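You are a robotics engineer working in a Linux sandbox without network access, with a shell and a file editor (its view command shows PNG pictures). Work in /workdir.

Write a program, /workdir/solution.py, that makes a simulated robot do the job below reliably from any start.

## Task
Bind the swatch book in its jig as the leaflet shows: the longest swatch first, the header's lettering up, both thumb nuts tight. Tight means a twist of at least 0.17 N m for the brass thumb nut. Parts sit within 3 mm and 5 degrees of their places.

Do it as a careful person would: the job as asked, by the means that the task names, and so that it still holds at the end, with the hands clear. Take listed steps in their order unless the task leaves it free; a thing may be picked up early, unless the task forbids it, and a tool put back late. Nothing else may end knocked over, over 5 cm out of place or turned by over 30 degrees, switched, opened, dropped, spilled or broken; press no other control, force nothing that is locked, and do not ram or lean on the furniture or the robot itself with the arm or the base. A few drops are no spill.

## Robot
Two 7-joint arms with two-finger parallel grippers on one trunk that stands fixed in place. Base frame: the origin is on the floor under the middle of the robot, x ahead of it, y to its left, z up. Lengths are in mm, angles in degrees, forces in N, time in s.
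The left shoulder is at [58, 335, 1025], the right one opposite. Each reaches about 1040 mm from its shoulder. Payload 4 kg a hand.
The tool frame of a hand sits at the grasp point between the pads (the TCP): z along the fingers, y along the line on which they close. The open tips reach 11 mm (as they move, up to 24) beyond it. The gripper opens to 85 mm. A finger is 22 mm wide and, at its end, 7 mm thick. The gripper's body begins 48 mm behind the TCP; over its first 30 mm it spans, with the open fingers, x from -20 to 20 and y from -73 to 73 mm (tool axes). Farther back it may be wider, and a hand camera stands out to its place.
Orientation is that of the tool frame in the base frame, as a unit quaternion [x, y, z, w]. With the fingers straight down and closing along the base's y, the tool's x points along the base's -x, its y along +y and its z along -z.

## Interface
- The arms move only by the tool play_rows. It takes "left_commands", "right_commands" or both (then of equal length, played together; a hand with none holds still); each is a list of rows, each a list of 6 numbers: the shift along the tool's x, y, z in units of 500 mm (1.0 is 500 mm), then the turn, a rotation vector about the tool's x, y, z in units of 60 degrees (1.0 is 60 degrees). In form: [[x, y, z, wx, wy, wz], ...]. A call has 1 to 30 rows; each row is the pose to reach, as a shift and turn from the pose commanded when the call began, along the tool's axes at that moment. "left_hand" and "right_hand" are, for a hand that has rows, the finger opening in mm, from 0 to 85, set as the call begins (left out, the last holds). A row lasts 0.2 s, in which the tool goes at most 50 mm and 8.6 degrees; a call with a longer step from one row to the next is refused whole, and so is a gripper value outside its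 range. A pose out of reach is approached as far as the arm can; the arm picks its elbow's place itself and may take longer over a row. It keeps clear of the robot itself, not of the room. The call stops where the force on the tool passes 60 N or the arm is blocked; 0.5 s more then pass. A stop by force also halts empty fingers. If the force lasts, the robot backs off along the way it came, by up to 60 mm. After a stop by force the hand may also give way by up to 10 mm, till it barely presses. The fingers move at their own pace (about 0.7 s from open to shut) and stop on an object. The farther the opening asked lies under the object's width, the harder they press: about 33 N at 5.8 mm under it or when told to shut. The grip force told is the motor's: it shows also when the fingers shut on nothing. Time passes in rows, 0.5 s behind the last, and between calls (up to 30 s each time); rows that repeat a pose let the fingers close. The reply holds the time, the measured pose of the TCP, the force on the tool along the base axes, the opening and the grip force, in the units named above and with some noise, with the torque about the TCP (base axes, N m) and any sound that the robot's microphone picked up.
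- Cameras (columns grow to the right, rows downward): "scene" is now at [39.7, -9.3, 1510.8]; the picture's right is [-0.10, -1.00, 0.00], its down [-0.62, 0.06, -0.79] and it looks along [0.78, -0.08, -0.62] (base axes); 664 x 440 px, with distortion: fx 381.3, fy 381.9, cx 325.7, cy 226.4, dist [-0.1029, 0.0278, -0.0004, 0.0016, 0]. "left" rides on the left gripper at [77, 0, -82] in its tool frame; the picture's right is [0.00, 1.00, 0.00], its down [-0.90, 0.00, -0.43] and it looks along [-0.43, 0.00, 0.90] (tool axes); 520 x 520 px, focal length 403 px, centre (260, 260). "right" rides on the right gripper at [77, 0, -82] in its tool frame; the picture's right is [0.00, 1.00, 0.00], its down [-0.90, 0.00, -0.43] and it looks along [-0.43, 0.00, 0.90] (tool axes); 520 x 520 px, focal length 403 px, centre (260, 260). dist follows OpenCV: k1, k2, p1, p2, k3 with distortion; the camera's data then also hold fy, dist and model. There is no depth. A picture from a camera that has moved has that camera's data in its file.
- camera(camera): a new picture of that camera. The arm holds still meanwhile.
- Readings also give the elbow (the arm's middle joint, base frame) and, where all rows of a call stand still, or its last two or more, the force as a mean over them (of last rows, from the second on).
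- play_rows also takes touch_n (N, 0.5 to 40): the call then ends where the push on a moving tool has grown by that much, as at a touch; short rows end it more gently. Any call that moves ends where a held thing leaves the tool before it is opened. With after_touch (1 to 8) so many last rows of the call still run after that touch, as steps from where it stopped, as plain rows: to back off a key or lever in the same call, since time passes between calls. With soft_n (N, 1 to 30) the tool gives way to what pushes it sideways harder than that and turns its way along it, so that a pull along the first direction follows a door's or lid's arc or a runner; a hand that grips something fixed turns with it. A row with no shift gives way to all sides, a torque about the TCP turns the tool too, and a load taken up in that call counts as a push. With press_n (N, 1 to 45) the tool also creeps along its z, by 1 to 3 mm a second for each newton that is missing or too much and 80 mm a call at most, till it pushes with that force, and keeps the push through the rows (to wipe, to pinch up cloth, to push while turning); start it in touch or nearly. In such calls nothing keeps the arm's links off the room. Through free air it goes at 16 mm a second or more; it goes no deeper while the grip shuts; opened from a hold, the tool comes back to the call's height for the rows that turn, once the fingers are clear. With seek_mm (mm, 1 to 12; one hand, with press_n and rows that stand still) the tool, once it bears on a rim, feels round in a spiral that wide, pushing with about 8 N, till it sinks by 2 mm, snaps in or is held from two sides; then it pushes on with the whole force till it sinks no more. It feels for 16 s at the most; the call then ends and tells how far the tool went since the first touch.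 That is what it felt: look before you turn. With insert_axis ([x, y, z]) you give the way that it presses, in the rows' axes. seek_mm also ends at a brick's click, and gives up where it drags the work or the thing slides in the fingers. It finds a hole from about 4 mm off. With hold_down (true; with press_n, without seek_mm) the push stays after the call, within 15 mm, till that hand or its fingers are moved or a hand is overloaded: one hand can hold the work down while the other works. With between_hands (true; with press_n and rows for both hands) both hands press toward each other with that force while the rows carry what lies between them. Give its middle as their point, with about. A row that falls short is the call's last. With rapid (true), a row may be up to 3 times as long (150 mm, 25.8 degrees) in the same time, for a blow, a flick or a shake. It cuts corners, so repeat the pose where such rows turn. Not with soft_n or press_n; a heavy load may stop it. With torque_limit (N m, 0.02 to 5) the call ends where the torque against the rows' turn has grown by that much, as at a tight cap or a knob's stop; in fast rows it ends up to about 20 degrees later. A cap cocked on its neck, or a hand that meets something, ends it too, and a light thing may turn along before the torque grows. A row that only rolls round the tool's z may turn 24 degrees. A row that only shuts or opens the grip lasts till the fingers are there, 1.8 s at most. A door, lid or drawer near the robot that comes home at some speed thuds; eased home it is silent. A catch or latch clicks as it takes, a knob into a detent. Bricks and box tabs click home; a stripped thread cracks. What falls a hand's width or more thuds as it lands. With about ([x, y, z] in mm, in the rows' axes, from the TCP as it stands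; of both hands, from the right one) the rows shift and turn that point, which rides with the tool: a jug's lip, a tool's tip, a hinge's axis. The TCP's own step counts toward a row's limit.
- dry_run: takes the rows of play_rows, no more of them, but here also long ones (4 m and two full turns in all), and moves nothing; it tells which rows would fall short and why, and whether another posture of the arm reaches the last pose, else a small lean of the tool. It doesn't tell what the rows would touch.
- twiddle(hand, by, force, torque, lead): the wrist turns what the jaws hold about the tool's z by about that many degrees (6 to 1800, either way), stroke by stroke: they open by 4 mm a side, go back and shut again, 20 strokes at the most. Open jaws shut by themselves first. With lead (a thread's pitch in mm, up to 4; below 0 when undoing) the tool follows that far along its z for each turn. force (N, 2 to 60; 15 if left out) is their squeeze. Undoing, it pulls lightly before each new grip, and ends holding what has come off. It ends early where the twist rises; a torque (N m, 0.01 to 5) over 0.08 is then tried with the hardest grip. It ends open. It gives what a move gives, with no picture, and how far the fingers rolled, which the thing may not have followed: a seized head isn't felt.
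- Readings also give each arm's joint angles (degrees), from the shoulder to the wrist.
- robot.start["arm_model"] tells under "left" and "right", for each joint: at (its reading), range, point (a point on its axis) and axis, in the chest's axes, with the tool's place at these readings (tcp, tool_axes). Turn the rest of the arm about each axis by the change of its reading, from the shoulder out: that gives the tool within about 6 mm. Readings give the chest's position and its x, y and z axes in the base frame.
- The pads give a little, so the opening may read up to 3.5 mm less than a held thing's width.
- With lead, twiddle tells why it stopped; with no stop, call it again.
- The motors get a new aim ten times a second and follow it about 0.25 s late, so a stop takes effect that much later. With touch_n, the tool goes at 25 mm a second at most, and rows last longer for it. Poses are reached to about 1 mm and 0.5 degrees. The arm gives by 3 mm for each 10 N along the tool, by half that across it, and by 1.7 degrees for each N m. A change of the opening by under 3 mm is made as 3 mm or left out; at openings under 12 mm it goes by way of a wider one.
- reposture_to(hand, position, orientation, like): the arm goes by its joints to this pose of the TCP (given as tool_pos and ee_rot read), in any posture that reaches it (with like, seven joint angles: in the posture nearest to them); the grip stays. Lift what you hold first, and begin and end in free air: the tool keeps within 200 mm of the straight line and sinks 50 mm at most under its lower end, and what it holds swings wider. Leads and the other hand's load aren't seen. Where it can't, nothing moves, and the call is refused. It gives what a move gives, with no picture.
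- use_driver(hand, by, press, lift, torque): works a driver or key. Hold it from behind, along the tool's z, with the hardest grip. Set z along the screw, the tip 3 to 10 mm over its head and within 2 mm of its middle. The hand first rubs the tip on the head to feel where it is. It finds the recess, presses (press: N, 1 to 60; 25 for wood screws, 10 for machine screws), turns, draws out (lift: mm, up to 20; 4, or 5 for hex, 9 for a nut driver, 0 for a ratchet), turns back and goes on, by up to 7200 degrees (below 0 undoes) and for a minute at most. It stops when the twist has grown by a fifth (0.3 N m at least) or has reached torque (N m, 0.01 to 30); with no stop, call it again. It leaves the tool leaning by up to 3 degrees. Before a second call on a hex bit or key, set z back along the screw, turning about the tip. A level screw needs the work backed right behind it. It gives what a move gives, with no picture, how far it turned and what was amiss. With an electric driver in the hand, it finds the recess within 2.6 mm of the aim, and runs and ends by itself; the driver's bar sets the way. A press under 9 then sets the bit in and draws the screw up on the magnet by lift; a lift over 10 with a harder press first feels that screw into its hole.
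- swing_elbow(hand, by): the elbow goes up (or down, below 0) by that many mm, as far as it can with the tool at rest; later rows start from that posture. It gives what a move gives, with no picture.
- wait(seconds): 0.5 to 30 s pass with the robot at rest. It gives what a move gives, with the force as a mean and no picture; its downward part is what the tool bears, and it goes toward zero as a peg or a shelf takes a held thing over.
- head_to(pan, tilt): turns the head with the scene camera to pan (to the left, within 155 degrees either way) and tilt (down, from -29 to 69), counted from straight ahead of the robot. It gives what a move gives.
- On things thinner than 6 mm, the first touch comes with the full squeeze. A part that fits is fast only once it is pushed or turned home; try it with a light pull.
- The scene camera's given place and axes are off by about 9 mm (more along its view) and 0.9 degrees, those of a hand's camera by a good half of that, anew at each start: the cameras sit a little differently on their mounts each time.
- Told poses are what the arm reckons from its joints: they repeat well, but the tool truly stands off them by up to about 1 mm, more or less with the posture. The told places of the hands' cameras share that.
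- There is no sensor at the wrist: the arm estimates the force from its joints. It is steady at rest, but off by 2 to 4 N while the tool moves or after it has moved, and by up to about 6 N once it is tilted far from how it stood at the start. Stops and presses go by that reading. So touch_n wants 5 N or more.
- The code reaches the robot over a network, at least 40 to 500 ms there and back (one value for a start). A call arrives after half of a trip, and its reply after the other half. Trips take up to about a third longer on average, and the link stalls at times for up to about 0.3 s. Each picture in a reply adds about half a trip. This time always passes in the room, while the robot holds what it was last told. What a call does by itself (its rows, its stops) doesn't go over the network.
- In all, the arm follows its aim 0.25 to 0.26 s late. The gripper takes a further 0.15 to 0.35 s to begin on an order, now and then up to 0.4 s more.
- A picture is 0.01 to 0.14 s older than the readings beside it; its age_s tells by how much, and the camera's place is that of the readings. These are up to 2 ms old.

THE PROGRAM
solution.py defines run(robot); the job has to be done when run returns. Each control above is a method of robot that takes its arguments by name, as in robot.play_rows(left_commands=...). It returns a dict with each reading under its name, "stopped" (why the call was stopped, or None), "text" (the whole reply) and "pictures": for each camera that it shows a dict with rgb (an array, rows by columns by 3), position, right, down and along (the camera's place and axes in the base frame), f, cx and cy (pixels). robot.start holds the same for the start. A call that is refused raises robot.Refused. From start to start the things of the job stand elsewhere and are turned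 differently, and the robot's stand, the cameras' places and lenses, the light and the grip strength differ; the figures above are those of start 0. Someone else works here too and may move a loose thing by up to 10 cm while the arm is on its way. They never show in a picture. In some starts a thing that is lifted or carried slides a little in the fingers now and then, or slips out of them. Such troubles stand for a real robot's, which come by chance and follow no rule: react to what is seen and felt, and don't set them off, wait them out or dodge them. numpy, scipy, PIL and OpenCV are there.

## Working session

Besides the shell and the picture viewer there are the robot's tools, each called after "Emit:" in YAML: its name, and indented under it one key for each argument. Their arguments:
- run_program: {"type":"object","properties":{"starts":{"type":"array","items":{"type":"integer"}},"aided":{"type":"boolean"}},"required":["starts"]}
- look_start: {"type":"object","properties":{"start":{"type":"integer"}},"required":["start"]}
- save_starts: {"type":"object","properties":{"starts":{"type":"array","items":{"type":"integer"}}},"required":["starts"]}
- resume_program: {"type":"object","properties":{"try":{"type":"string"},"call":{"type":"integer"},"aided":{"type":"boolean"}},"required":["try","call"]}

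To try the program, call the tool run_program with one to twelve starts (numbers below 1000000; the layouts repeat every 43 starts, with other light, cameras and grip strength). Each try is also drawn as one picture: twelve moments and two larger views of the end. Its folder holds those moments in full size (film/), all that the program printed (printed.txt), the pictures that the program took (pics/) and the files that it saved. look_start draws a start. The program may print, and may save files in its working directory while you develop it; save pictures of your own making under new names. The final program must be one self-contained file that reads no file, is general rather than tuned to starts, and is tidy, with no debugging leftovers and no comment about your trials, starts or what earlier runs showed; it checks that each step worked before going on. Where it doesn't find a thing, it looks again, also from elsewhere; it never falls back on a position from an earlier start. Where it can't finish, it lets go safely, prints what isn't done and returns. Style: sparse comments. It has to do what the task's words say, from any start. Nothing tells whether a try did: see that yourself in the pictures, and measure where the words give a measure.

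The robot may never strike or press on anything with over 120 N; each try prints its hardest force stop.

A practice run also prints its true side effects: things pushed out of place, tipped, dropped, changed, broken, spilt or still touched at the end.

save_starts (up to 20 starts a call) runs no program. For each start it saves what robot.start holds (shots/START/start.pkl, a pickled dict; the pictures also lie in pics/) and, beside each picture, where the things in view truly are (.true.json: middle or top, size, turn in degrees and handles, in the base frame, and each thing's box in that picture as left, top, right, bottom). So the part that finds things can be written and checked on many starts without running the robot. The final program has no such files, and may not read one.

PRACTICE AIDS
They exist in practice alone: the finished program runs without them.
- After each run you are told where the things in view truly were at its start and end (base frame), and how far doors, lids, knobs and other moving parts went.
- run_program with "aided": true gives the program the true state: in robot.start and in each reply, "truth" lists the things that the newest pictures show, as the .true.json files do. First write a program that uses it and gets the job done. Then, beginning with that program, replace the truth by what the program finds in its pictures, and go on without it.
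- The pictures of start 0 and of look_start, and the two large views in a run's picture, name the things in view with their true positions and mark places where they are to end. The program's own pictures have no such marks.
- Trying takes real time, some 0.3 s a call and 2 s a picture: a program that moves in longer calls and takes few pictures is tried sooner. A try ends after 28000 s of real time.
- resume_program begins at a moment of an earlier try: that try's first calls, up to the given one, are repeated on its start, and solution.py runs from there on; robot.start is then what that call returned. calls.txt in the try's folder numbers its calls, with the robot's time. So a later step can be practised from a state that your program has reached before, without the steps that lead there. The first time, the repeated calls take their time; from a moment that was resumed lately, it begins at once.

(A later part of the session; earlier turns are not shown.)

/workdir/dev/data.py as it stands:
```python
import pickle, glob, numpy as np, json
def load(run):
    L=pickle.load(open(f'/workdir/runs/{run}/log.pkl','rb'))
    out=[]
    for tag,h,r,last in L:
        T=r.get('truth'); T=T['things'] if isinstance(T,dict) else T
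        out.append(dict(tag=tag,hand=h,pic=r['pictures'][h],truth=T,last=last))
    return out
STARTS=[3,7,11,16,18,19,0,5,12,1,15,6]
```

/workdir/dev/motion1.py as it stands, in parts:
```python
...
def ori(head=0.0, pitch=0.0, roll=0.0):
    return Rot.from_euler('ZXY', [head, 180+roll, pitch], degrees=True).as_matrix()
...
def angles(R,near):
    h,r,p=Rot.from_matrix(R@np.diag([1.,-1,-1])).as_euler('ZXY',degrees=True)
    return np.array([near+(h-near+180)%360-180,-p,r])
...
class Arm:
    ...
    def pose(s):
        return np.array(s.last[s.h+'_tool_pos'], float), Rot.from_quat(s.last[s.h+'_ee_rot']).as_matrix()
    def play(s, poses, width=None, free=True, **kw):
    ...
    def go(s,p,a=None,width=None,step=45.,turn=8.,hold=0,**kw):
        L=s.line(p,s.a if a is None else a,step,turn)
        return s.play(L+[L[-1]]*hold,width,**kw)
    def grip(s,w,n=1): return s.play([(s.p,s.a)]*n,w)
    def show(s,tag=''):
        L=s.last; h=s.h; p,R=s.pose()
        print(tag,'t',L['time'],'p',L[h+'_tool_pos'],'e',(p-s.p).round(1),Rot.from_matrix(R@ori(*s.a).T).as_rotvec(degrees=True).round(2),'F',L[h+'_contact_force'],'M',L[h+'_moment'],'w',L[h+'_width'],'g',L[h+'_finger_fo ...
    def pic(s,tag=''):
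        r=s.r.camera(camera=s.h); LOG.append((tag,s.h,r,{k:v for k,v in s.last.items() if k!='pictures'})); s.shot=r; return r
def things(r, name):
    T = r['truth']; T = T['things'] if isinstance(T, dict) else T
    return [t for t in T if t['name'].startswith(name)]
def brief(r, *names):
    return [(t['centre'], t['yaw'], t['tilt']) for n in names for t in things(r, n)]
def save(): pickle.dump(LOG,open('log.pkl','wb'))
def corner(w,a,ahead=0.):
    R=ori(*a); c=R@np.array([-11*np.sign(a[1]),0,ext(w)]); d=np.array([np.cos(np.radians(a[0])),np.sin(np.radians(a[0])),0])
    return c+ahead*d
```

```bash
cd /workdir; python - <<'E'
import sys,json,glob; sys.path.insert(0,'dev')
import numpy as np
for s in range(20):
    T=[]
    for f in glob.glob(f'shots/{s}/pics/*.true.json'):
        t=json.load(open(f)); T+=t['things'] if isinstance(t,dict) else t
    T={(t['name'],tuple(t['centre'])):t for t in T}.values()
    J=[np.array(t['centre'])+[80,-50,0] for t in T if t['name'].startswith('walnut')]
    J=J[0] if J else np.zeros(3)
    print(s,J,[((np.array(t['centre'])-J*[1,1,0]).tolist(),t['tilt']) for t in T if t['name'].startswith('brass')])
from data import *
for s in STARTS:
    D=load(f'007_start{s}')
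    seen={}
    for d in D:
        for t in d['truth']:
            seen.setdefault(t['name'],set()).add(tuple(t['centre']))
    print(s,{k:v for k,v in seen.items() if len(v)>(2 if k.startswith('brass') else 1)})
E
cat runs/005_start1/printed.txt | cut -c1-330 | tail -32 | head -26
```

```text
0 [750. -30. 764.] [([-101.0, -93.0, 759.0], 0), ([-146.0, -152.0, 759.0], 0)]
1 [650. -80. 764.] [([-115.0, 201.0, 759.0], 0), ([94.0, -253.0, 759.0], 0)]
2 [ 650. -130.  764.] [([-100.0, -23.0, 759.0], 0), ([-114.0, 150.0, 759.0], 0)]
3 [650.  20. 764.] [([-161.0, -47.0, 749.0], 29), ([-33.0, -76.0, 759.0], 0)]
4 [700. -80. 764.] [([-142.0, 4.0, 759.0], 0), ([-131.0, -126.0, 759.0], 0)]
5 [750. -80. 764.] [([-110.0, 198.0, 759.0], 0), ([-96.0, -303.0, 759.0], 0)]
6 [650.  20. 764.] [([-126.0, -208.0, 759.0], 0), ([-103.0, -255.0, 759.0], 0)]
7 [ 700. -130.  764.] [([-5.0, -337.0, 759.0], 0), ([-160.0, -58.0, 751.0], 48)]
8 [750.  20. 764.] [([32.0, -334.0, 759.0], 0), ([-91.0, -58.0, 759.0], 0)]
9 [650. -80. 764.] [([-149.0, 54.0, 759.0], 0), ([-54.0, -127.0, 759.0], 0)]
10 [700. -30. 764.] [([-30.0, -89.0, 759.0], 0), ([-142.0, 1.0, 759.0], 0)]
11 [ 650. -130.  764.] [([-134.0, 171.0, 759.0], 0), ([-162.0, 57.0, 749.0], 27)]
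12 [ 650. -180.  764.] [([-128.0, -26.0, 759.0], 0), ([-128.0, -222.0, 759.0], 0)]
13 [ 650. -130.  764.] [([-131.0, -202.0, 759.0], 0), ([-65.0, -54.0, 759.0], 0)]
14 [650. -30. 764.] [([-141.0, -177.0, 759.0], 0), ([-111.0, -107.0, 759.0], 0)]
15 [700. -80. 764.] [([-111.0, 124.0, 759.0], 0), ([-139.0, 11.0, 759.0], 0)]
16 [ 650. -130.  764.] [([-163.0, -54.0, 749.0], 25), ([62.0, -352.0, 749.0], 27)]
17 [650. -30. 764.] [([-34.0, -74.0, 759.0], 0), ([-116.0, -108.0, 759.0], 0)]
18 [650. -30. 764.] [([-165.0, -156.0, 752.0], 90), ([-50.0, -355.0, 752.0], 90)]
19 [650. -30. 764.] [([7.0, -335.0, 759.0], 0), ([-43.0, -353.0, 752.0], 90)]
3 {'staple strip': {(888.0, -370.0, 745.0), (912.0, -271.0, 749.0), (919.0, -296.0, 749.0), (909.0, -419.0, 745.0), (925.0, -322.0, 749.0)}}
7 {'staple strip': {(955.0, -444.0, 749.0), (926.0, -516.0, 745.0), (950.0, -418.0, 749.0), (990.0, -556.0, 745.0), (960.0, -470.0, 749.0)}}
11 {'staple strip': {(948.0, -449.0, 749.0), (860.0, -568.0, 745.0), (900.0, -520.0, 745.0), (951.0, -475.0, 749.0), (944.0, -423.0, 749.0)}}
16 {'staple strip': {(952.0, -449.0, 749.0), (944.0, -397.0, 749.0), (914.0, -554.0, 745.0), (883.0, -514.0, 745.0), (948.0, -423.0, 749.0)}}
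18 {'staple strip': {(884.0, -459.0, 745.0), (899.0, -299.0, 749.0), (908.0, -350.0, 749.0), (903.0, -324.0, 749.0), (891.0, -413.0, 745.0)}}
19 {'staple strip': {(907.0, -453.0, 745.0), (986.0, -318.0, 749.0), (988.0, -344.0, 749.0), (991.0, -370.0, 749.0), (909.0, -416.0, 745.0)}}
0 {'staple strip': {(961.0, -467.0, 745.0), (1013.0, -314.0, 749.0), (1000.0, -420.0, 745.0), (1023.0, -338.0, 749.0), (1033.0, -362.0, 749.0)}}
5 {'staple strip': {(1025.0, -473.0, 745.0), (981.0, -515.0, 745.0), (1062.0, -374.0, 749.0), (1052.0, -349.0, 749.0), (1072.0, -398.0, 749.0)}}
12 {'staple strip': {(939.0, -511.0, 749.0), (933.0, -485.0, 749.0), (927.0, -460.0, 749.0), (851.0, -560.0, 745.0), (860.0, -620.0, 745.0)}}
1 {'staple strip': {(910.0, -396.0, 749.0), (912.0, -497.0, 745.0), (908.0, -370.0, 749.0), (906.0, -344.0, 749.0), (862.0, -451.0, 745.0)}}
15 {'staple strip': {(954.0, -469.0, 745.0), (978.0, -416.0, 749.0), (970.0, -364.0, 749.0), (988.0, -527.0, 745.0), (974.0, -390.0, 749.0)}}
6 {'staple strip': {(904.0, -273.0, 749.0), (914.0, -373.0, 745.0), (873.0, -416.0, 745.0), (916.0, -324.0, 749.0), (910.0, -299.0, 749.0)}}
   err [-0.3 -0.3 -0.6] 0.26
   err [0.  0.5 0.8] 0.26
   err [ 0.  -0.8 -0.8] 0.26
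grip t 62.5 p [535.1, 120.2, 779.4] F [0.2, 0.2, 0.5] M [0.01, -0.19, 0.1] w 24.7 g 34.6 q [9.6, 48.9, -23.7, 89.9, 24.5, 46.3, 16.8]
   err [ 0.2 -0.8  0.5] 0.46
   err [0.5 0.2 0. ] 0.34
   err [-0.5  0.6  0.5] 0.27
[([680.0, 27.0, 818.0], -32.0, 1), ([744.0, -333.0, 759.0], -142.0, 0)]
stopped stopped in row 13 (left hand): the force on the tool changed by as much as was asked; the commanded pose now lies on the row's line, as far along as the tool got
touch t 71.2 p [679.9, 26.2, 830.4] F [-0.1, -1.0, 1.0] M [0.25, -0.16, 0.17] w 24.7 g 34.5 q [19.8, 67.2, -24.3, 35.2, 22.4, 80.3, 26.3]
[([680.0, 27.0, 811.0], -31.0, 1), ([744.0, -333.0, 759.0], -142.0, 0)]
[]
seek t 76.6 p [677.7, 22.8, 825.0] F [1.2, -0.6, 0.5] M [0.19, -0.12, 0.1] w 24.7 g 34.4 q [20.1, 66.8, -23.8, 37.1, 22.4, 78.5, 25.4]
[([679.0, 23.0, 806.0], -31.0, 0), ([744.0, -333.0, 759.0], -142.0, 0)]
[]
tw t 136.6 p [679.7, 24.3, 822.5] F [-0.5, -0.2, 0.3] M [0.03, -0.25, 0.1] w 36.4 g 0.1 q [23.8, 65.3, -9.8, 38.1, 10.1, 76.3, 29.9]
[([681.0, 25.0, 804.0], -30.0, 0), ([744.0, -333.0, 759.0], -142.0, 0)]
[]
tw t 197.6 p [678.7, 25.3, 822.0] F [-0.2, -0.5, 0.1] M [0.02, -0.27, 0.08] w 37.7 g 0.1 q [25.0, 64.6, -6.1, 39.3, 7.4, 75.4, 30.6]
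[([680.0, 26.0, 802.0], -29.0, 0), ([744.0, -333.0, 759.0], -142.0, 0)]
[]
tw t 258.5 p [678.0, 24.5, 821.8] F [0.5, -0.4, 0.1] M [0.12, 0.0, 0.11] w 37.7 g 0.0 q [25.4, 64.4, -5.4, 39.9, 7.0, 74.8, 31.1]
[([679.0, 26.0, 800.0], -26.0, 0), ([744.0, -333.0, 759.0], -142.0, 0)]
[]
tw t 270.6 p [678.7, 24.8, 822.4] F [0.7, -1.3, -0.8] M [0.29, -0.08, -0.03] w 37.7 g 0.0 q [25.1, 64.7, -6.9, 39.3, 8.6, 75.5, 39.6]
[([680.0, 26.0, 800.0], -31.0, 0), ([744.0, -333.0, 759.0], -142.0, 0)]
```

```bash
cd /workdir; cat > dev/e5.py <<'E'
def run(robot):
    import io,contextlib
    with open('out.txt','w') as f, contextlib.redirect_stdout(f): work(robot)
def tru(A,n0):
    A.pic('x'); T=things(A.shot,'brass'); t=min(T,key=lambda t:np.linalg.norm(np.array(t['centre'])-n0)); print('   nut',t['centre'],t['yaw'],t['tilt'],brief(A.shot,'swatch book')); return np.array(t['centre'])
def work(robot):
    Lh,A=Arm(robot,'left'),Arm(robot,'right')
    T=robot.start
    J = np.array(things(T,'walnut')[0]['centre']) + [80,-50,0]; J[2] = 0
    n=min([np.array(t['centre']) for t in things(T,'brass')],key=lambda n:np.hypot(n[0]-J[0]+100,n[1]-J[1]+100))
    Lh.go([400,480,1000],[0,15]); A.go([400,-560,1000],[0,15])
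    th=25
    az=np.degrees(np.arctan2(n[1]+330,n[0]-60))
    def at(c,a,w=25): return np.array(c,float)-corner(w,a,4)
    a=[az,th,0]
    A.go(at(n+[0,0,50],a),a,width=45); A.go(at([n[0],n[1],754.5],a),a,step=15,hold=1); A.grip(0,5); A.show('grip')
    A.go(A.p+[0,0,80])
    P=J+[30,49,0]; az=np.degrees(np.arctan2(P[1]+330,P[0]-60)); a=[az+55,th,0]
    A.go(at(P+[0,0,810],a),a,hold=1); A.go(A.p,hold=1)
    c=tru(A,P+[0,0,815]); bk=np.array(things(A.shot,'swatch book')[0]['centre']); P=np.array([bk[0],bk[1]+49,0])
    A.go(A.p+(P-c)*[1,1,0],hold=1); c=tru(A,c)
    r=A.go(A.p+[0,0,803-c[2]],step=1.5,touch_n=5,free=False); A.show('down'); c=tru(A,c)
    if c[2]>807.5:
        R0=ori(*A.a); A.last=robot.play_rows(right_commands=[[0]*6]*3,press_n=8,seek_mm=3,insert_axis=list(R0.T@[0,0,-1])); A.show('seek'); c=tru(A,c)
        A.p,R=A.pose(); A.a=angles(R,A.a[0])
    if c[2]>807.5: A.go(A.p+[0,0,50]); return
    bk=np.array(things(A.shot,'swatch book')[0]['centre']); P=np.array([bk[0],bk[1]+49,0.])
    z=801.5
    def arc(h0,h1,z0,z1,step):
        k=int(np.ceil(abs(h1-h0)/step)); return [(at(P+[0,0,z0+(z1-z0)*i/k],[h0+(h1-h0)*i/k,th,0]),np.array([h0+(h1-h0)*i/k,th,0])) for i in range(1,k+1)]
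    A.grip(36,2); A.go(at(P+[0,0,z],a),a)
    for k in range(26):
        A.grip(21.5,1); A.show('shut')
        r=A.play(arc(az+55,az-55,z,z-.3,8.),free=False,torque_limit=0.25); z=max(z-.3,795.5); A.show('turn %d'%k)
        if k%4==0 or r['stopped']: c=tru(A,c)
        if r['stopped'] and c[2]<801: break
        A.grip(36,1)
        A.play(arc(A.a[0],az+55,z,z,20.),free=False,rapid=True)
    A.last=robot.wait(seconds=1); A.show('wait')
    for lim in (.3,.5,.8,1.2):
        A.grip(36,1); A.play(arc(A.a[0],az+20,z,z,8.),free=False); A.grip(0,3); A.show('shut')
        r=A.play(arc(az+20,az-20,z,z,1.5),free=False,torque_limit=lim); A.show('lim %g'%lim); A.last=robot.wait(seconds=1); A.show('wait'); c=tru(A,c)
    A.grip(36,1); A.go(A.p+[0,0,60]); c=tru(A,c)
    save()
E
cat dev/motion1.py dev/e5.py > solution.py
```

```text
(no output)
```

Emit:
run_program:
  starts: [0,8,4,10]
  aided: true

```text
start 0: the program ran to its end; ended at 311 s after 140 calls; force stops 0; side effects: none; picture: runs/008_start0/film.png
truly, at the start (base frame, mm): blue linen swatch middle [750.0, 245.0, 763.0], turned -180.0 degrees; cream linen swatch middle [750.0, -215.0, 763.0], turned -180.0 degrees; red linen swatch middle [750.0, 155.0, 763.0], turned -180.0 degrees; yellow linen swatch middle [750.0, -305.0, 763.0], turned -180.0 degrees; walnut header middle [670.0, 20.0, 764.0], turned -90.0 degrees; brass thumb nut middle [649.0, -123.0, 759.0], turned -144.0 degrees; brass thumb nut middle [604.0, -182.0, 759.0], turned 3.0 degrees
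truly, at the end (base frame, mm): blue linen swatch middle [750.0, 245.0, 763.0], turned -180.0 degrees; cream linen swatch middle [750.0, -215.0, 763.0], turned -180.0 degrees; red linen swatch middle [750.0, 155.0, 763.0], turned -180.0 degrees; yellow linen swatch middle [750.0, -305.0, 763.0], turned -180.0 degrees; walnut header middle [670.0, 20.0, 764.0], turned -90.0 degrees; brass thumb nut middle [780.0, 20.0, 800.0], turned -72.0 degrees; brass thumb nut middle [604.0, -182.0, 759.0], turned 3.0 degrees; swatch book back middle [780.0, -28.0, 778.0], turned -91.0 degrees; binding jig middle [750.0, -30.0, 750.0], turned -90.0 degrees; swatch book leaflet middle [1063.0, -42.0, 873.0], turned -95.0 degrees; tape measure middle [984.0, 262.0, 773.0], turned -87.0 degrees

start 8: the program ran to its end; ended at 165 s after 80 calls; force stops 0; side effects: none; picture: runs/008_start8/film.png
truly, at the start (base frame, mm): blue linen swatch middle [750.0, 295.0, 763.0], turned 180.0 degrees; cream linen swatch middle [750.0, -165.0, 763.0], turned 180.0 degrees; red linen swatch middle [750.0, 205.0, 763.0], turned 180.0 degrees; yellow linen swatch middle [750.0, -255.0, 763.0], turned 180.0 degrees; walnut header middle [670.0, 70.0, 764.0], turned -90.0 degrees; brass thumb nut middle [782.0, -314.0, 759.0], turned 3.0 degrees; brass thumb nut middle [659.0, -38.0, 759.0], turned 38.0 degrees
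truly, at the end (base frame, mm): blue linen swatch middle [750.0, 295.0, 763.0], turned 180.0 degrees; cream linen swatch middle [750.0, -165.0, 763.0], turned 180.0 degrees; red linen swatch middle [750.0, 205.0, 763.0], turned 180.0 degrees; yellow linen swatch middle [750.0, -255.0, 763.0], turned 180.0 degrees; walnut header middle [670.0, 70.0, 764.0], turned -90.0 degrees; brass thumb nut middle [769.0, 59.0, 773.0], turned 146.0 degrees; swatch book back middle [782.0, 22.0, 778.0], turned -90.0 degrees; binding jig middle [750.0, 20.0, 750.0], turned -90.0 degrees; swatch book leaflet middle [1036.0, 18.0, 873.0], turned -85.0 degrees; tape measure middle [998.0, 296.0, 773.0], turned -74.0 degrees; pliers middle [1051.0, 373.0, 748.0], turned -1.0 degrees; staple box middle [1009.0, -285.0, 754.0], turned -77.0 degrees

start 4: the program ran to its end; ended at 283 s after 137 calls; force stops 0; side effects: none; picture: runs/008_start4/film.png
truly, at the start (base frame, mm): blue linen swatch middle [700.0, 195.0, 763.0], turned 180.0 degrees; cream linen swatch middle [700.0, -265.0, 763.0], turned 180.0 degrees; red linen swatch middle [700.0, 105.0, 763.0], turned 180.0 degrees; yellow linen swatch middle [700.0, -355.0, 763.0], turned 180.0 degrees; walnut header middle [620.0, -30.0, 764.0], turned -90.0 degrees; brass thumb nut middle [558.0, -76.0, 759.0], turned 110.0 degrees; brass thumb nut middle [569.0, -206.0, 759.0], turned 36.0 degrees; binding jig middle [700.0, -80.0, 750.0], turned -90.0 degrees; swatch book back middle [730.0, -80.0, 778.0], turned -90.0 degrees
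truly, at the end (base frame, mm): blue linen swatch middle [700.0, 195.0, 763.0], turned 180.0 degrees; cream linen swatch middle [700.0, -265.0, 763.0], turned 180.0 degrees; red linen swatch middle [700.0, 105.0, 763.0], turned 180.0 degrees; yellow linen swatch middle [700.0, -355.0, 763.0], turned 180.0 degrees; walnut header middle [620.0, -30.0, 764.0], turned -90.0 degrees; brass thumb nut middle [558.0, -76.0, 759.0], turned 110.0 degrees; brass thumb nut middle [731.0, -31.0, 800.0], turned 100.0 degrees; swatch book back middle [730.0, -79.0, 778.0], turned -91.0 degrees; binding jig middle [700.0, -80.0, 750.0], turned -90.0 degrees; swatch book leaflet middle [994.0, -81.0, 873.0], turned -88.0 degrees; tape measure middle [907.0, 211.0, 773.0], turned -100.0 degrees; pliers middle [946.0, 309.0, 748.0], turned 6.0 degrees; staple strip middle [945.0, -365.0, 749.0], turned -79.0 degrees; staple box middle [949.0, -391.0, 754.0], turned -81.0 degrees; staple strip middle [953.0, -390.0, 749.0], turned -82.0 degrees

start 10: the program ran to its end; ended at 284 s after 134 calls; force stops 0; side effects: none; picture: runs/008_start10/film.png
truly, at the start (base frame, mm): blue linen swatch middle [700.0, 245.0, 763.0], turned 180.0 degrees; cream linen swatch middle [700.0, -215.0, 763.0], turned 180.0 degrees; red linen swatch middle [700.0, 155.0, 763.0], turned 180.0 degrees; yellow linen swatch middle [700.0, -305.0, 763.0], turned 180.0 degrees; walnut header middle [620.0, 20.0, 764.0], turned -90.0 degrees; brass thumb nut middle [670.0, -119.0, 759.0], turned 81.0 degrees; brass thumb nut middle [558.0, -29.0, 759.0], turned 2.0 degrees; binding jig middle [700.0, -30.0, 750.0], turned -90.0 degrees; swatch book back middle [730.0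, -30.0, 778.0], turned -90.0 degrees
truly, at the end (base frame, mm): blue linen swatch middle [700.0, 245.0, 763.0], turned 180.0 degrees; cream linen swatch middle [700.0, -215.0, 763.0], turned 180.0 degrees; red linen swatch middle [700.0, 155.0, 763.0], turned 180.0 degrees; yellow linen swatch middle [700.0, -305.0, 763.0], turned 180.0 degrees; walnut header middle [620.0, 20.0, 764.0], turned -90.0 degrees; brass thumb nut middle [730.0, 17.0, 800.0], turned 143.0 degrees; brass thumb nut middle [558.0, -29.0, 759.0], turned 2.0 degrees; swatch book back middle [730.0, -31.0, 778.0], turned -91.0 degrees; binding jig middle [700.0, -30.0, 750.0], turned -90.0 degrees; swatch book leaflet middle [1007.0, -38.0, 873.0], turned -84.0 degrees; tape measure middle [959.0, 260.0, 773.0], turned -118.0 degrees; staple strip middle [955.0, -307.0, 749.0], turned -91.0 degrees; staple box middle [954.0, -333.0, 754.0], turned -93.0 degrees; staple strip middle [958.0, -333.0, 749.0], turned -94.0 degrees
```

```bash
cd /workdir; f(){ sed -E 's/ q \[.*//; s/ p \[[^]]*\]//' $1 | grep -v '^shut' | cut -c1-200; }; f runs/008_start0/out.txt | awk 'NR<12 || NR>26'; echo; f runs/008_start4/out.txt | tail -22; echo;  f runs/008_start10/out.txt | tail -22; echo; f runs/008_start8/out.txt | head -22
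```

```text
grip t 19.1 e [-0.2  0.3  0.1] [ 0.09 -0.01  0.1 ] F [0.0, -1.1, -0.5] M [-0.05, 0.1, 0.05] w 24.7 g 32.6
   nut [780.0, 18.0, 813.0] -84.0 1 [([780.0, -30.0, 778.0], -90.0, 0), ([1063.0, -42.0, 873.0], -95.0, 0)]
   nut [779.0, 19.0, 813.0] -84.0 1 [([780.0, -30.0, 778.0], -90.0, 0), ([1063.0, -42.0, 873.0], -95.0, 0)]
down t 29.0 e [0.1 0.1 3.1] [-0.17  0.14 -0.03] F [1.2, -0.8, 3.5] M [-0.17, 0.44, 0.2] w 24.7 g 32.6
   nut [780.0, 19.0, 806.0] -84.0 1 [([780.0, -29.0, 778.0], -90.0, 0), ([1063.0, -42.0, 873.0], -95.0, 0)]
turn 0 t 38.3 e [ 0.3 -0.8 -1.2] [-0.03 -0.16  0.2 ] F [0.7, -2.4, -1.1] M [0.02, 0.15, 0.19] w 24.7 g 17.4
   nut [780.0, 19.0, 806.0] 166.0 0 [([780.0, -29.0, 778.0], -90.0, 0), ([1063.0, -42.0, 873.0], -95.0, 0)]
   > ['stopped in row 14 (right hand): the torque grew by the amount asked; the commanded pose is now the measured one']
turn 1 t 49.0 e [0. 0. 0.] [-0.  0.  0.] F [0.4, -2.0, -2.6] M [0.01, 0.06, 0.14] w 24.7 g 18.4
   nut [782.0, 19.0, 806.0] 63.0 0 [([782.0, -29.0, 779.0], -90.0, 0), ([1063.0, -42.0, 873.0], -95.0, 0)]
turn 2 t 59.5 e [-0.5 -0.3  0.2] [-0.   -0.06  0.19] F [-0.1, -2.2, -0.4] M [0.0, -0.07, 0.23] w 24.7 g 17.9
   nut [780.0, 20.0, 803.0] 110.0 0 [([780.0, -28.0, 778.0], -90.0, 0), ([1063.0, -42.0, 873.0], -95.0, 0)]
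   > ['stopped in row 14 (right hand): the torque grew by the amount asked; the commanded pose is now the measured one']
turn 9 t 139.2 e [0. 0. 0.] [-0. -0.  0.] F [0.3, -2.2, -0.2] M [0.03, -0.18, 0.24] w 24.7 g 17.8
   nut [779.0, 20.0, 803.0] 9.0 0 [([779.0, -28.0, 778.0], -90.0, 0), ([1063.0, -42.0, 873.0], -95.0, 0)]
   > ['stopped in row 14 (right hand): the torque grew by the amount asked; the commanded pose is now the measured one']
turn 10 t 150.1 e [0. 0. 0.] [ 0. -0. -0.] F [0.7, -3.0, -1.1] M [0.03, -0.05, 0.28] w 24.7 g 17.3
   nut [781.0, 19.0, 803.0] -98.0 0 [([781.0, -29.0, 778.0], -90.0, 0), ([1063.0, -42.0, 873.0], -95.0, 0)]
turn 11 t 161.4 e [-0.5 -0.4 -0.4] [-0.03 -0.16  0.2 ] F [1.1, -4.2, -0.6] M [0.12, 0.11, 0.06] w 24.7 g 18.9
   > ['stopped in row 14 (right hand): the torque grew by the amount asked; the commanded pose is now the measured one']
turn 12 t 173.6 e [0. 0. 0.] [-0.  0. -0.] F [-0.5, -2.2, -0.4] M [-0.12, -0.09, 0.24] w 24.7 g 18.5
   nut [781.0, 20.0, 802.0] 46.0 0 [([781.0, -28.0, 778.0], -90.0, 0), ([1063.0, -42.0, 873.0], -95.0, 0)]
turn 13 t 184.6 e [-0.  -0.3  0.3] [0.28 0.13 0.25] F [0.3, -2.3, -1.0] M [-0.08, -0.07, 0.17] w 24.4 g 18.2
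   > ['stopped in row 13 (right hand): the torque grew by the amount asked; the commanded pose is now the measured one']
turn 14 t 196.0 e [0. 0. 0.] [-0. -0. -0.] F [0.7, -3.1, -1.1] M [0.13, -0.04, 0.29] w 24.7 g 19.2
   nut [780.0, 20.0, 802.0] -160.0 0 [([780.0, -28.0, 778.0], -90.0, 0), ([1063.0, -42.0, 873.0], -95.0, 0)]
turn 15 t 206.6 e [-0.6 -0.3 -0.2] [-0.09 -0.03  0.06] F [0.2, -2.5, 0.0] M [-0.09, 0.07, 0.19] w 24.7 g 17.6
   > ['stopped in row 13 (right hand): the torque grew by the amount asked; the commanded pose is now the measured one']
turn 16 t 218.1 e [0. 0. 0.] [-0.  0.  0.] F [-0.8, -2.3, 0.0] M [-0.14, -0.11, 0.22] w 24.4 g 18.2
   nut [780.0, 20.0, 801.0] -7.0 0 [([780.0, -28.0, 778.0], -90.0, 0), ([1063.0, -42.0, 873.0], -95.0, 0)]
   > ['stopped in row 9 (right hand): the torque grew by the amount asked; the commanded pose is now the measured one']
turn 17 t 227.6 e [0. 0. 0.] [0. 0. 0.] F [1.3, -1.1, -0.6] M [0.05, 0.15, 0.04] w 24.7 g 18.3
   nut [781.0, 20.0, 802.0] -72.0 0 [([781.0, -28.0, 778.0], -90.0, 0), ([1063.0, -42.0, 873.0], -95.0, 0)]
   > ['stopped in row 10 (right hand): the torque grew by the amount asked; the commanded pose is now the measured one']
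turn 18 t 237.0 e [0. 0. 0.] [ 0. -0. -0.] F [1.2, -2.2, 0.3] M [0.12, 0.04, 0.21] w 24.7 g 18.4
   nut [780.0, 20.0, 801.0] -143.0 0 [([780.0, -28.0, 778.0], -90.0, 0), ([1063.0, -42.0, 873.0], -95.0, 0)]
turn 19 t 246.9 e [ 0.4 -0.3  0. ] [ 0.12 -0.21  0.  ] F [-0.8, -3.4, 0.5] M [0.15, 0.01, 0.15] w 24.7 g 18.6
   > ['stopped in row 6 (right hand): the torque grew by the amount asked; the commanded pose is now the measured one']
turn 20 t 256.7 e [0. 0. 0.] [ 0.  0. -0.] F [0.7, -1.2, 0.7] M [-0.17, 0.34, 0.07] w 24.7 g 18.1
   nut [781.0, 19.0, 800.0] 71.0 0 [([781.0, -29.0, 778.0], -90.0, 0), ([1063.0, -42.0, 873.0], -95.0, 0)]
wait t 258.7 e [0.  0.1 0. ] [ 0.  0. -0.] F [1.0, -1.5, 0.8] M [-0.16, 0.31, 0.06] w 24.7 g 17.6
   > ['stopped in row 20 (right hand): the torque grew by the amount asked; the commanded pose is now the measured one']
lim 0.3 t 268.3 e [0. 0. 0.] [ 0.  0. -0.] F [0.2, -1.9, -0.3] M [0.03, 0.1, 0.26] w 24.7 g 32.3
wait t 270.0 e [0. 0. 0.] [ 0.  0. -0.] F [0.2, -1.9, -0.1] M [0.03, 0.1, 0.26] w 24.7 g 33.4
   nut [779.0, 19.0, 800.0] 42.0 0 [([779.0, -29.0, 778.0], -90.0, 0), ([1063.0, -42.0, 873.0], -95.0, 0)]
lim 0.5 t 281.0 e [ 0.6 -0.1 -0.2] [0.07 0.24 0.15] F [0.4, -1.0, -0.2] M [-0.05, 0.27, 0.02] w 24.7 g 33.2
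wait t 282.6 e [ 0.6 -0.1 -0.2] [0.07 0.24 0.15] F [0.1, -0.4, -0.1] M [-0.06, 0.27, 0.01] w 24.7 g 33.1
   nut [779.0, 20.0, 800.0] 2.0 0 [([779.0, -28.0, 778.0], -90.0, 0), ([1063.0, -42.0, 873.0], -95.0, 0)]
lim 0.8 t 293.9 e [-0.2 -0.2  0.7] [-0.1   0.01 -0.13] F [-0.3, -1.9, 2.7] M [-0.19, 0.01, -0.06] w 24.7 g 33.1
wait t 295.6 e [-0.1 -0.1  0.7] [-0.09 -0.1  -0.13] F [0.0, -1.6, 2.1] M [-0.19, -0.01, -0.07] w 24.7 g 32.5
   nut [780.0, 20.0, 800.0] -38.0 0 [([779.0, -28.0, 778.0], -90.0, 0), ([1063.0, -42.0, 873.0], -95.0, 0)]
lim 1.2 t 306.8 e [ 0.7 -0.3 -0.2] [-0.21 -0.24  0.43] F [0.4, -3.2, -0.2] M [-0.08, 0.0, 0.23] w 24.4 g 33.3
wait t 308.4 e [ 0.7 -0.3 -0.2] [-0.3  -0.25  0.3 ] F [0.4, -3.3, -0.1] M [-0.06, 0.01, 0.23] w 24.4 g 33.2
   nut [780.0, 20.0, 800.0] -72.0 0 [([780.0, -28.0, 778.0], -91.0, 0), ([1063.0, -42.0, 873.0], -95.0, 0)]
   nut [780.0, 20.0, 800.0] -72.0 0 [([780.0, -28.0, 778.0], -91.0, 0), ([1063.0, -42.0, 873.0], -95.0, 0)]

turn 18 t 201.9 e [ 0.1 -0.2 -0.4] [ 0.05 -0.2  -0.05] F [0.1, 0.1, -1.5] M [0.13, 0.24, -0.11] w 24.4 g 18.4
turn 19 t 211.9 e [ 0.5  0.5 -0.1] [-0.1  -0.13  0.17] F [-1.2, -0.4, -1.1] M [0.23, -0.29, 0.05] w 24.4 g 18.7
turn 20 t 221.6 e [0.2 0.2 0.2] [-0.09  0.35  0.15] F [-0.3, 0.0, -1.1] M [0.16, -0.05, -0.07] w 24.8 g 19.5
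   nut [730.0, -31.0, 800.0] 106.0 0 [([730.0, -79.0, 778.0], -91.0, 0), ([994.0, -81.0, 873.0], -88.0, 0)]
   > ['stopped in row 3 (right hand): the torque grew by the amount asked; the commanded pose is now the measured one']
turn 21 t 228.3 e [0. 0. 0.] [-0. -0. -0.] F [-1.4, 0.3, -1.4] M [0.15, -0.23, 0.0] w 24.4 g 18.3
   nut [729.0, -32.0, 800.0] 107.0 0 [([730.0, -80.0, 778.0], -89.0, 0), ([994.0, -81.0, 873.0], -88.0, 0)]
wait t 230.1 e [0.  0.1 0. ] [-0.02 -0.01  0.09] F [-1.1, 1.0, -1.8] M [0.16, -0.23, -0.01] w 24.4 g 18.0
   > ['stopped in row 12 (right hand): the torque grew by the amount asked; the commanded pose is now the measured one']
lim 0.3 t 238.1 e [0. 0. 0.] [ 0.  0. -0.] F [0.0, 0.0, -0.4] M [0.31, 0.11, 0.02] w 24.8 g 32.5
wait t 239.7 e [ 0.2 -0.2  0. ] [ 0.  0. -0.] F [-0.2, 0.3, -0.8] M [0.32, 0.13, 0.06] w 24.8 g 32.7
   nut [730.0, -32.0, 800.0] 101.0 0 [([730.0, -80.0, 778.0], -90.0, 0), ([994.0, -81.0, 873.0], -88.0, 0)]
lim 0.5 t 252.1 e [ 0.1  0.3 -0.1] [-0.03  0.15  0.29] F [0.7, -0.5, -1.6] M [0.13, 0.0, 0.12] w 24.8 g 33.0
wait t 253.7 e [ 0.1  0.3 -0.1] [-0.03  0.15  0.29] F [0.6, -0.4, -1.7] M [0.14, 0.0, 0.11] w 24.8 g 33.0
   nut [731.0, -31.0, 800.0] 100.0 0 [([730.0, -79.0, 778.0], -91.0, 0), ([994.0, -81.0, 873.0], -88.0, 0)]
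lim 0.8 t 266.4 e [ 0.3 -0.  -0.3] [ 0.07 -0.09  0.43] F [0.2, -0.5, -2.3] M [0.22, -0.17, 0.02] w 24.8 g 32.7
wait t 268.0 e [ 0.3 -0.  -0.3] [ 0.07 -0.09  0.43] F [0.5, -0.4, -2.3] M [0.21, -0.19, 0.01] w 24.8 g 33.2
   nut [731.0, -31.0, 800.0] 100.0 0 [([730.0, -79.0, 778.0], -91.0, 0), ([994.0, -81.0, 873.0], -88.0, 0)]
lim 1.2 t 278.8 e [ 0.4  0.1 -0.3] [-0.08 -0.1   0.04] F [-0.7, -0.3, -3.0] M [0.1, -0.06, 0.07] w 24.8 g 33.1
wait t 280.4 e [ 0.4  0.1 -0.3] [-0.08 -0.1   0.04] F [-0.9, -0.3, -3.0] M [0.08, -0.09, 0.05] w 24.8 g 32.6
   nut [731.0, -31.0, 800.0] 100.0 0 [([730.0, -79.0, 778.0], -91.0, 0), ([994.0, -81.0, 873.0], -88.0, 0)]
   nut [731.0, -31.0, 800.0] 100.0 0 [([730.0, -79.0, 778.0], -91.0, 0), ([994.0, -81.0, 873.0], -88.0, 0)]

   nut [728.0, 16.0, 801.0] -154.0 0 [([728.0, -32.0, 778.0], -90.0, 0), ([1007.0, -38.0, 873.0], -84.0, 0)]
turn 17 t 201.6 e [-0.2 -0.   0.3] [-0.03  0.03 -0.14] F [0.4, 2.2, 1.0] M [-0.41, -0.02, -0.16] w 24.4 g 18.0
turn 18 t 210.3 e [-0.2 -0.1 -0.3] [0.14 0.12 0.25] F [0.5, 3.2, 0.6] M [-0.61, -0.17, -0.09] w 24.8 g 18.0
turn 19 t 219.0 e [ 0.3 -0.5  0.7] [0.17 0.   0.04] F [0.5, 2.3, 3.0] M [-0.43, -0.18, -0.19] w 24.8 g 18.0
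   > ['stopped in row 13 (right hand): the torque grew by the amount asked; the commanded pose is now the measured one']
turn 20 t 228.0 e [0. 0. 0.] [0. 0. 0.] F [-1.6, 2.0, 0.4] M [-0.39, -0.53, -0.09] w 24.4 g 17.4
   nut [731.0, 16.0, 800.0] 158.0 0 [([731.0, -32.0, 778.0], -90.0, 0), ([1007.0, -38.0, 873.0], -84.0, 0)]
wait t 229.6 e [-0.1  0.   0. ] [-0.02  0.    0.11] F [-1.6, 1.4, 0.3] M [-0.39, -0.53, -0.09] w 24.4 g 18.1
   > ['stopped in row 13 (right hand): the torque grew by the amount asked; the commanded pose is now the measured one']
lim 0.3 t 239.4 e [0. 0. 0.] [-0. -0. -0.] F [-0.5, 3.1, 1.0] M [-0.46, -0.23, -0.33] w 24.4 g 31.6
wait t 241.0 e [0.1 0.  0. ] [-0. -0. -0.] F [-1.2, 3.1, 0.6] M [-0.46, -0.2, -0.32] w 24.4 g 31.4
   nut [730.0, 18.0, 800.0] 153.0 0 [([729.0, -30.0, 778.0], -90.0, 0), ([1007.0, -38.0, 873.0], -84.0, 0)]
lim 0.5 t 255.5 e [0.3 0.1 0.2] [0.01 0.1  0.36] F [0.7, 1.1, 0.1] M [-0.23, -0.01, 0.03] w 24.8 g 32.0
wait t 257.1 e [0.3 0.1 0.2] [0.01 0.1  0.36] F [1.2, 0.9, 0.1] M [-0.24, -0.01, 0.02] w 24.8 g 31.6
   nut [731.0, 17.0, 800.0] 143.0 0 [([730.0, -31.0, 778.0], -91.0, 0), ([1007.0, -38.0, 873.0], -84.0, 0)]
lim 0.8 t 268.3 e [ 0.1  0.6 -0.4] [-0.02  0.1   0.47] F [-0.3, 3.6, 1.9] M [-0.43, 0.01, -0.03] w 24.8 g 32.2
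wait t 269.9 e [ 0.1  0.2 -0.4] [-0.02  0.1   0.47] F [-0.2, 4.3, 2.8] M [-0.43, -0.03, -0.05] w 24.8 g 31.9
   nut [731.0, 17.0, 800.0] 143.0 0 [([730.0, -31.0, 778.0], -91.0, 0), ([1007.0, -38.0, 873.0], -84.0, 0)]
lim 1.2 t 280.2 e [-0.1  0.7 -0.3] [-0.13 -0.27  0.56] F [1.1, 2.2, -0.5] M [-0.42, -0.1, -0.01] w 24.8 g 32.3
wait t 281.7 e [-0.1  0.7 -0.3] [-0.13 -0.27  0.56] F [1.8, 2.2, -0.5] M [-0.43, -0.09, -0.04] w 24.8 g 31.7
   nut [731.0, 17.0, 800.0] 143.0 0 [([730.0, -31.0, 778.0], -91.0, 0), ([1007.0, -38.0, 873.0], -84.0, 0)]
   nut [730.0, 17.0, 800.0] 143.0 0 [([730.0, -31.0, 778.0], -91.0, 0), ([1007.0, -38.0, 873.0], -84.0, 0)]

grip t 19.1 e [-0.1  0.2 -0. ] [-0.01 -0.04  0.01] F [0.6, -0.7, -0.1] M [0.01, 0.21, 0.04] w 24.4 g 58.3
   > ['right hand out of reach, approached as far as the arm can: row 8 (row 8: joint 4 at its end (1 is at the shoulder); short by 15.0 mm and 5.0 degrees)']
   nut [769.0, 60.0, 817.0] 90.0 1 [([780.0, 20.0, 778.0], -90.0, 0), ([1036.0, 18.0, 873.0], -85.0, 0)]
   > ['right hand out of reach, approached as far as the arm can: row 1 (row 1: joint 4 at its end (1 is at the shoulder); short by 13.0 mm and 0.0 degrees)']
   nut [771.0, 61.0, 816.0] 90.0 1 [([780.0, 20.0, 778.0], -90.0, 0), ([1036.0, 18.0, 873.0], -85.0, 0)]
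down t 27.2 e [-6.5 -5.2  3.6] [ 0.18 -0.28 -0.75] F [0.3, -1.4, 3.0] M [0.25, 0.31, 0.17] w 24.4 g 58.9
   nut [771.0, 61.0, 806.0] 90.0 1 [([780.0, 20.0, 778.0], -90.0, 0), ([1036.0, 18.0, 873.0], -85.0, 0)]
   > ['right hand out of reach, approached as far as the arm can: row 1 (row 1: joint 4 at its end (1 is at the shoulder); short by 9.0 mm and 4.0 degrees)']
   > ['right hand out of reach, approached as far as the arm can: row 14 (row 14: joint 4 at its end (1 is at the shoulder); short by 3.0 mm and 8.0 degrees)']
turn 0 t 35.8 e [-4.4 -3.1  0. ] [ 0.46 -0.51  7.51] F [1.7, -0.6, 1.1] M [0.02, 0.4, -0.18] w 21.2 g 0.0
   nut [768.0, 58.0, 773.0] 146.0 90 [([780.0, 20.0, 778.0], -90.0, 0), ([1036.0, 18.0, 873.0], -85.0, 0)]
   > ['right hand out of reach, approached as far as the arm can: row 6 (row 6: joint 4 at its end (1 is at the shoulder); short by 2.0 mm and 12.0 degrees)']
   > ['right hand out of reach, approached as far as the arm can: row 13 (row 13: joint 4 at its end (1 is at the shoulder); short by 2.0 mm and 4.0 degrees)']
turn 1 t 45.9 e [-2.9 -3.  -0.2] [ 0.51 -0.78  7.52] F [0.5, 1.0, 1.1] M [-0.08, 0.34, 0.01] w 21.2 g 0.1
   > ['right hand out of reach, approached as far as the arm can: row 6 (row 6: joint 4 at its end (1 is at the shoulder); short by 2.0 mm and 12.0 degrees)']
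   > ['right hand out of reach, approached as far as the arm can: row 13 (row 13: joint 4 at its end (1 is at the shoulder); short by 2.0 mm and 4.0 degrees)']
turn 2 t 56.2 e [-3.6 -3.  -0.7] [ 0.41 -0.61  7.62] F [1.7, -0.4, 2.2] M [0.03, 0.45, -0.07] w 21.2 g 0.0
   > ['right hand out of reach, approached as far as the arm can: row 6 (row 6: joint 4 at its end (1 is at the shoulder); short by 2.0 mm and 12.0 degrees)']
   > ['right hand out of reach, approached as far as the arm can: row 13 (row 13: joint 4 at its end (1 is at the shoulder); short by 2.0 mm and 4.0 degrees)']
turn 3 t 66.4 e [-3.1 -2.8 -0.4] [ 0.34 -0.6   7.95] F [2.7, -0.1, 2.0] M [0.06, 0.57, -0.17] w 21.2 g 0.1
   > ['right hand out of reach, approached as far as the arm can: row 6 (row 6: joint 4 at its end (1 is at the shoulder); short by 2.0 mm and 12.0 degrees)']
   > ['right hand out of reach, approached as far as the arm can: row 13 (row 13: joint 4 at its end (1 is at the shoulder); short by 2.0 mm and 4.0 degrees)']
```

```bash
cd /workdir; python - <<'E'
s=open('dev/e5.py').read()
i=s.index("    for k in range(26):")
s=s[:i]+'''    def mom():
        A.last=robot.wait(seconds=1); return np.array(A.last['right_moment']),Rot.from_matrix(A.pose()[1]@ori(*A.a).T).as_rotvec(degrees=True)
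    def yaw():
        A.pic('x'); t=min(things(A.shot,'brass'),key=lambda t:np.linalg.norm(np.array(t['centre'])-P-[0,0,800])); return t['centre'][2],t['yaw']-things(A.shot,'swatch book b')[0]['yaw']
    for k in range(23):
        A.grip(21.5,1)
        r=A.play(arc(az+55,az-55,z,z-.3,16.),free=False,rapid=True); z=max(z-.3,795.5)
        if k>14: m0,e0=mom()
        A.grip(36,1)
        if k>14: m1,e1=mom(); print(k,'dM',(m0-m1).round(2),'de',(e0-e1).round(2),yaw())
        A.play(arc(A.a[0],az+55,z,z,20.),free=False,rapid=True)
    for th in (25,25,10,10,0,0):
        A.go(at(P+[0,0,z+(1 if th<20 else 0)],[az+20,th,0]),[az+20,th,0]); A.grip(0,1); g=A.last['right_finger_force']
        A.play(arc(az+20,az-20,z+(1 if th<20 else 0),z+(1 if th<20 else 0),3),free=False); m0,e0=mom(); A.grip(36,1); m1,e1=mom(); print('hard',th,g,'dM',(m0-m1).round(2),'de',(e0-e1).round(2),yaw())
    A.go(P+[0,0,796+23.5],[az,0,0])
    for t in (.12,.17,.25,.35,.6):
        A.last=robot.twiddle(hand='right',by=60,lead=1.,torque=t); print('twiddle',t,[l[:300] for l in A.last['text'].split('\\n') if not l.startswith(('left_','right_','chest','head','time')) and 'allow a turn' not in l],yaw())
    A.p,R=A.pose(); A.a=angles(R,az)
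    A.go(A.p+[0,0,60])
'''
open('dev/e6.py','w').write(s)
E
cat dev/motion1.py dev/e6.py > solution.py
```

```text
(no output)
```

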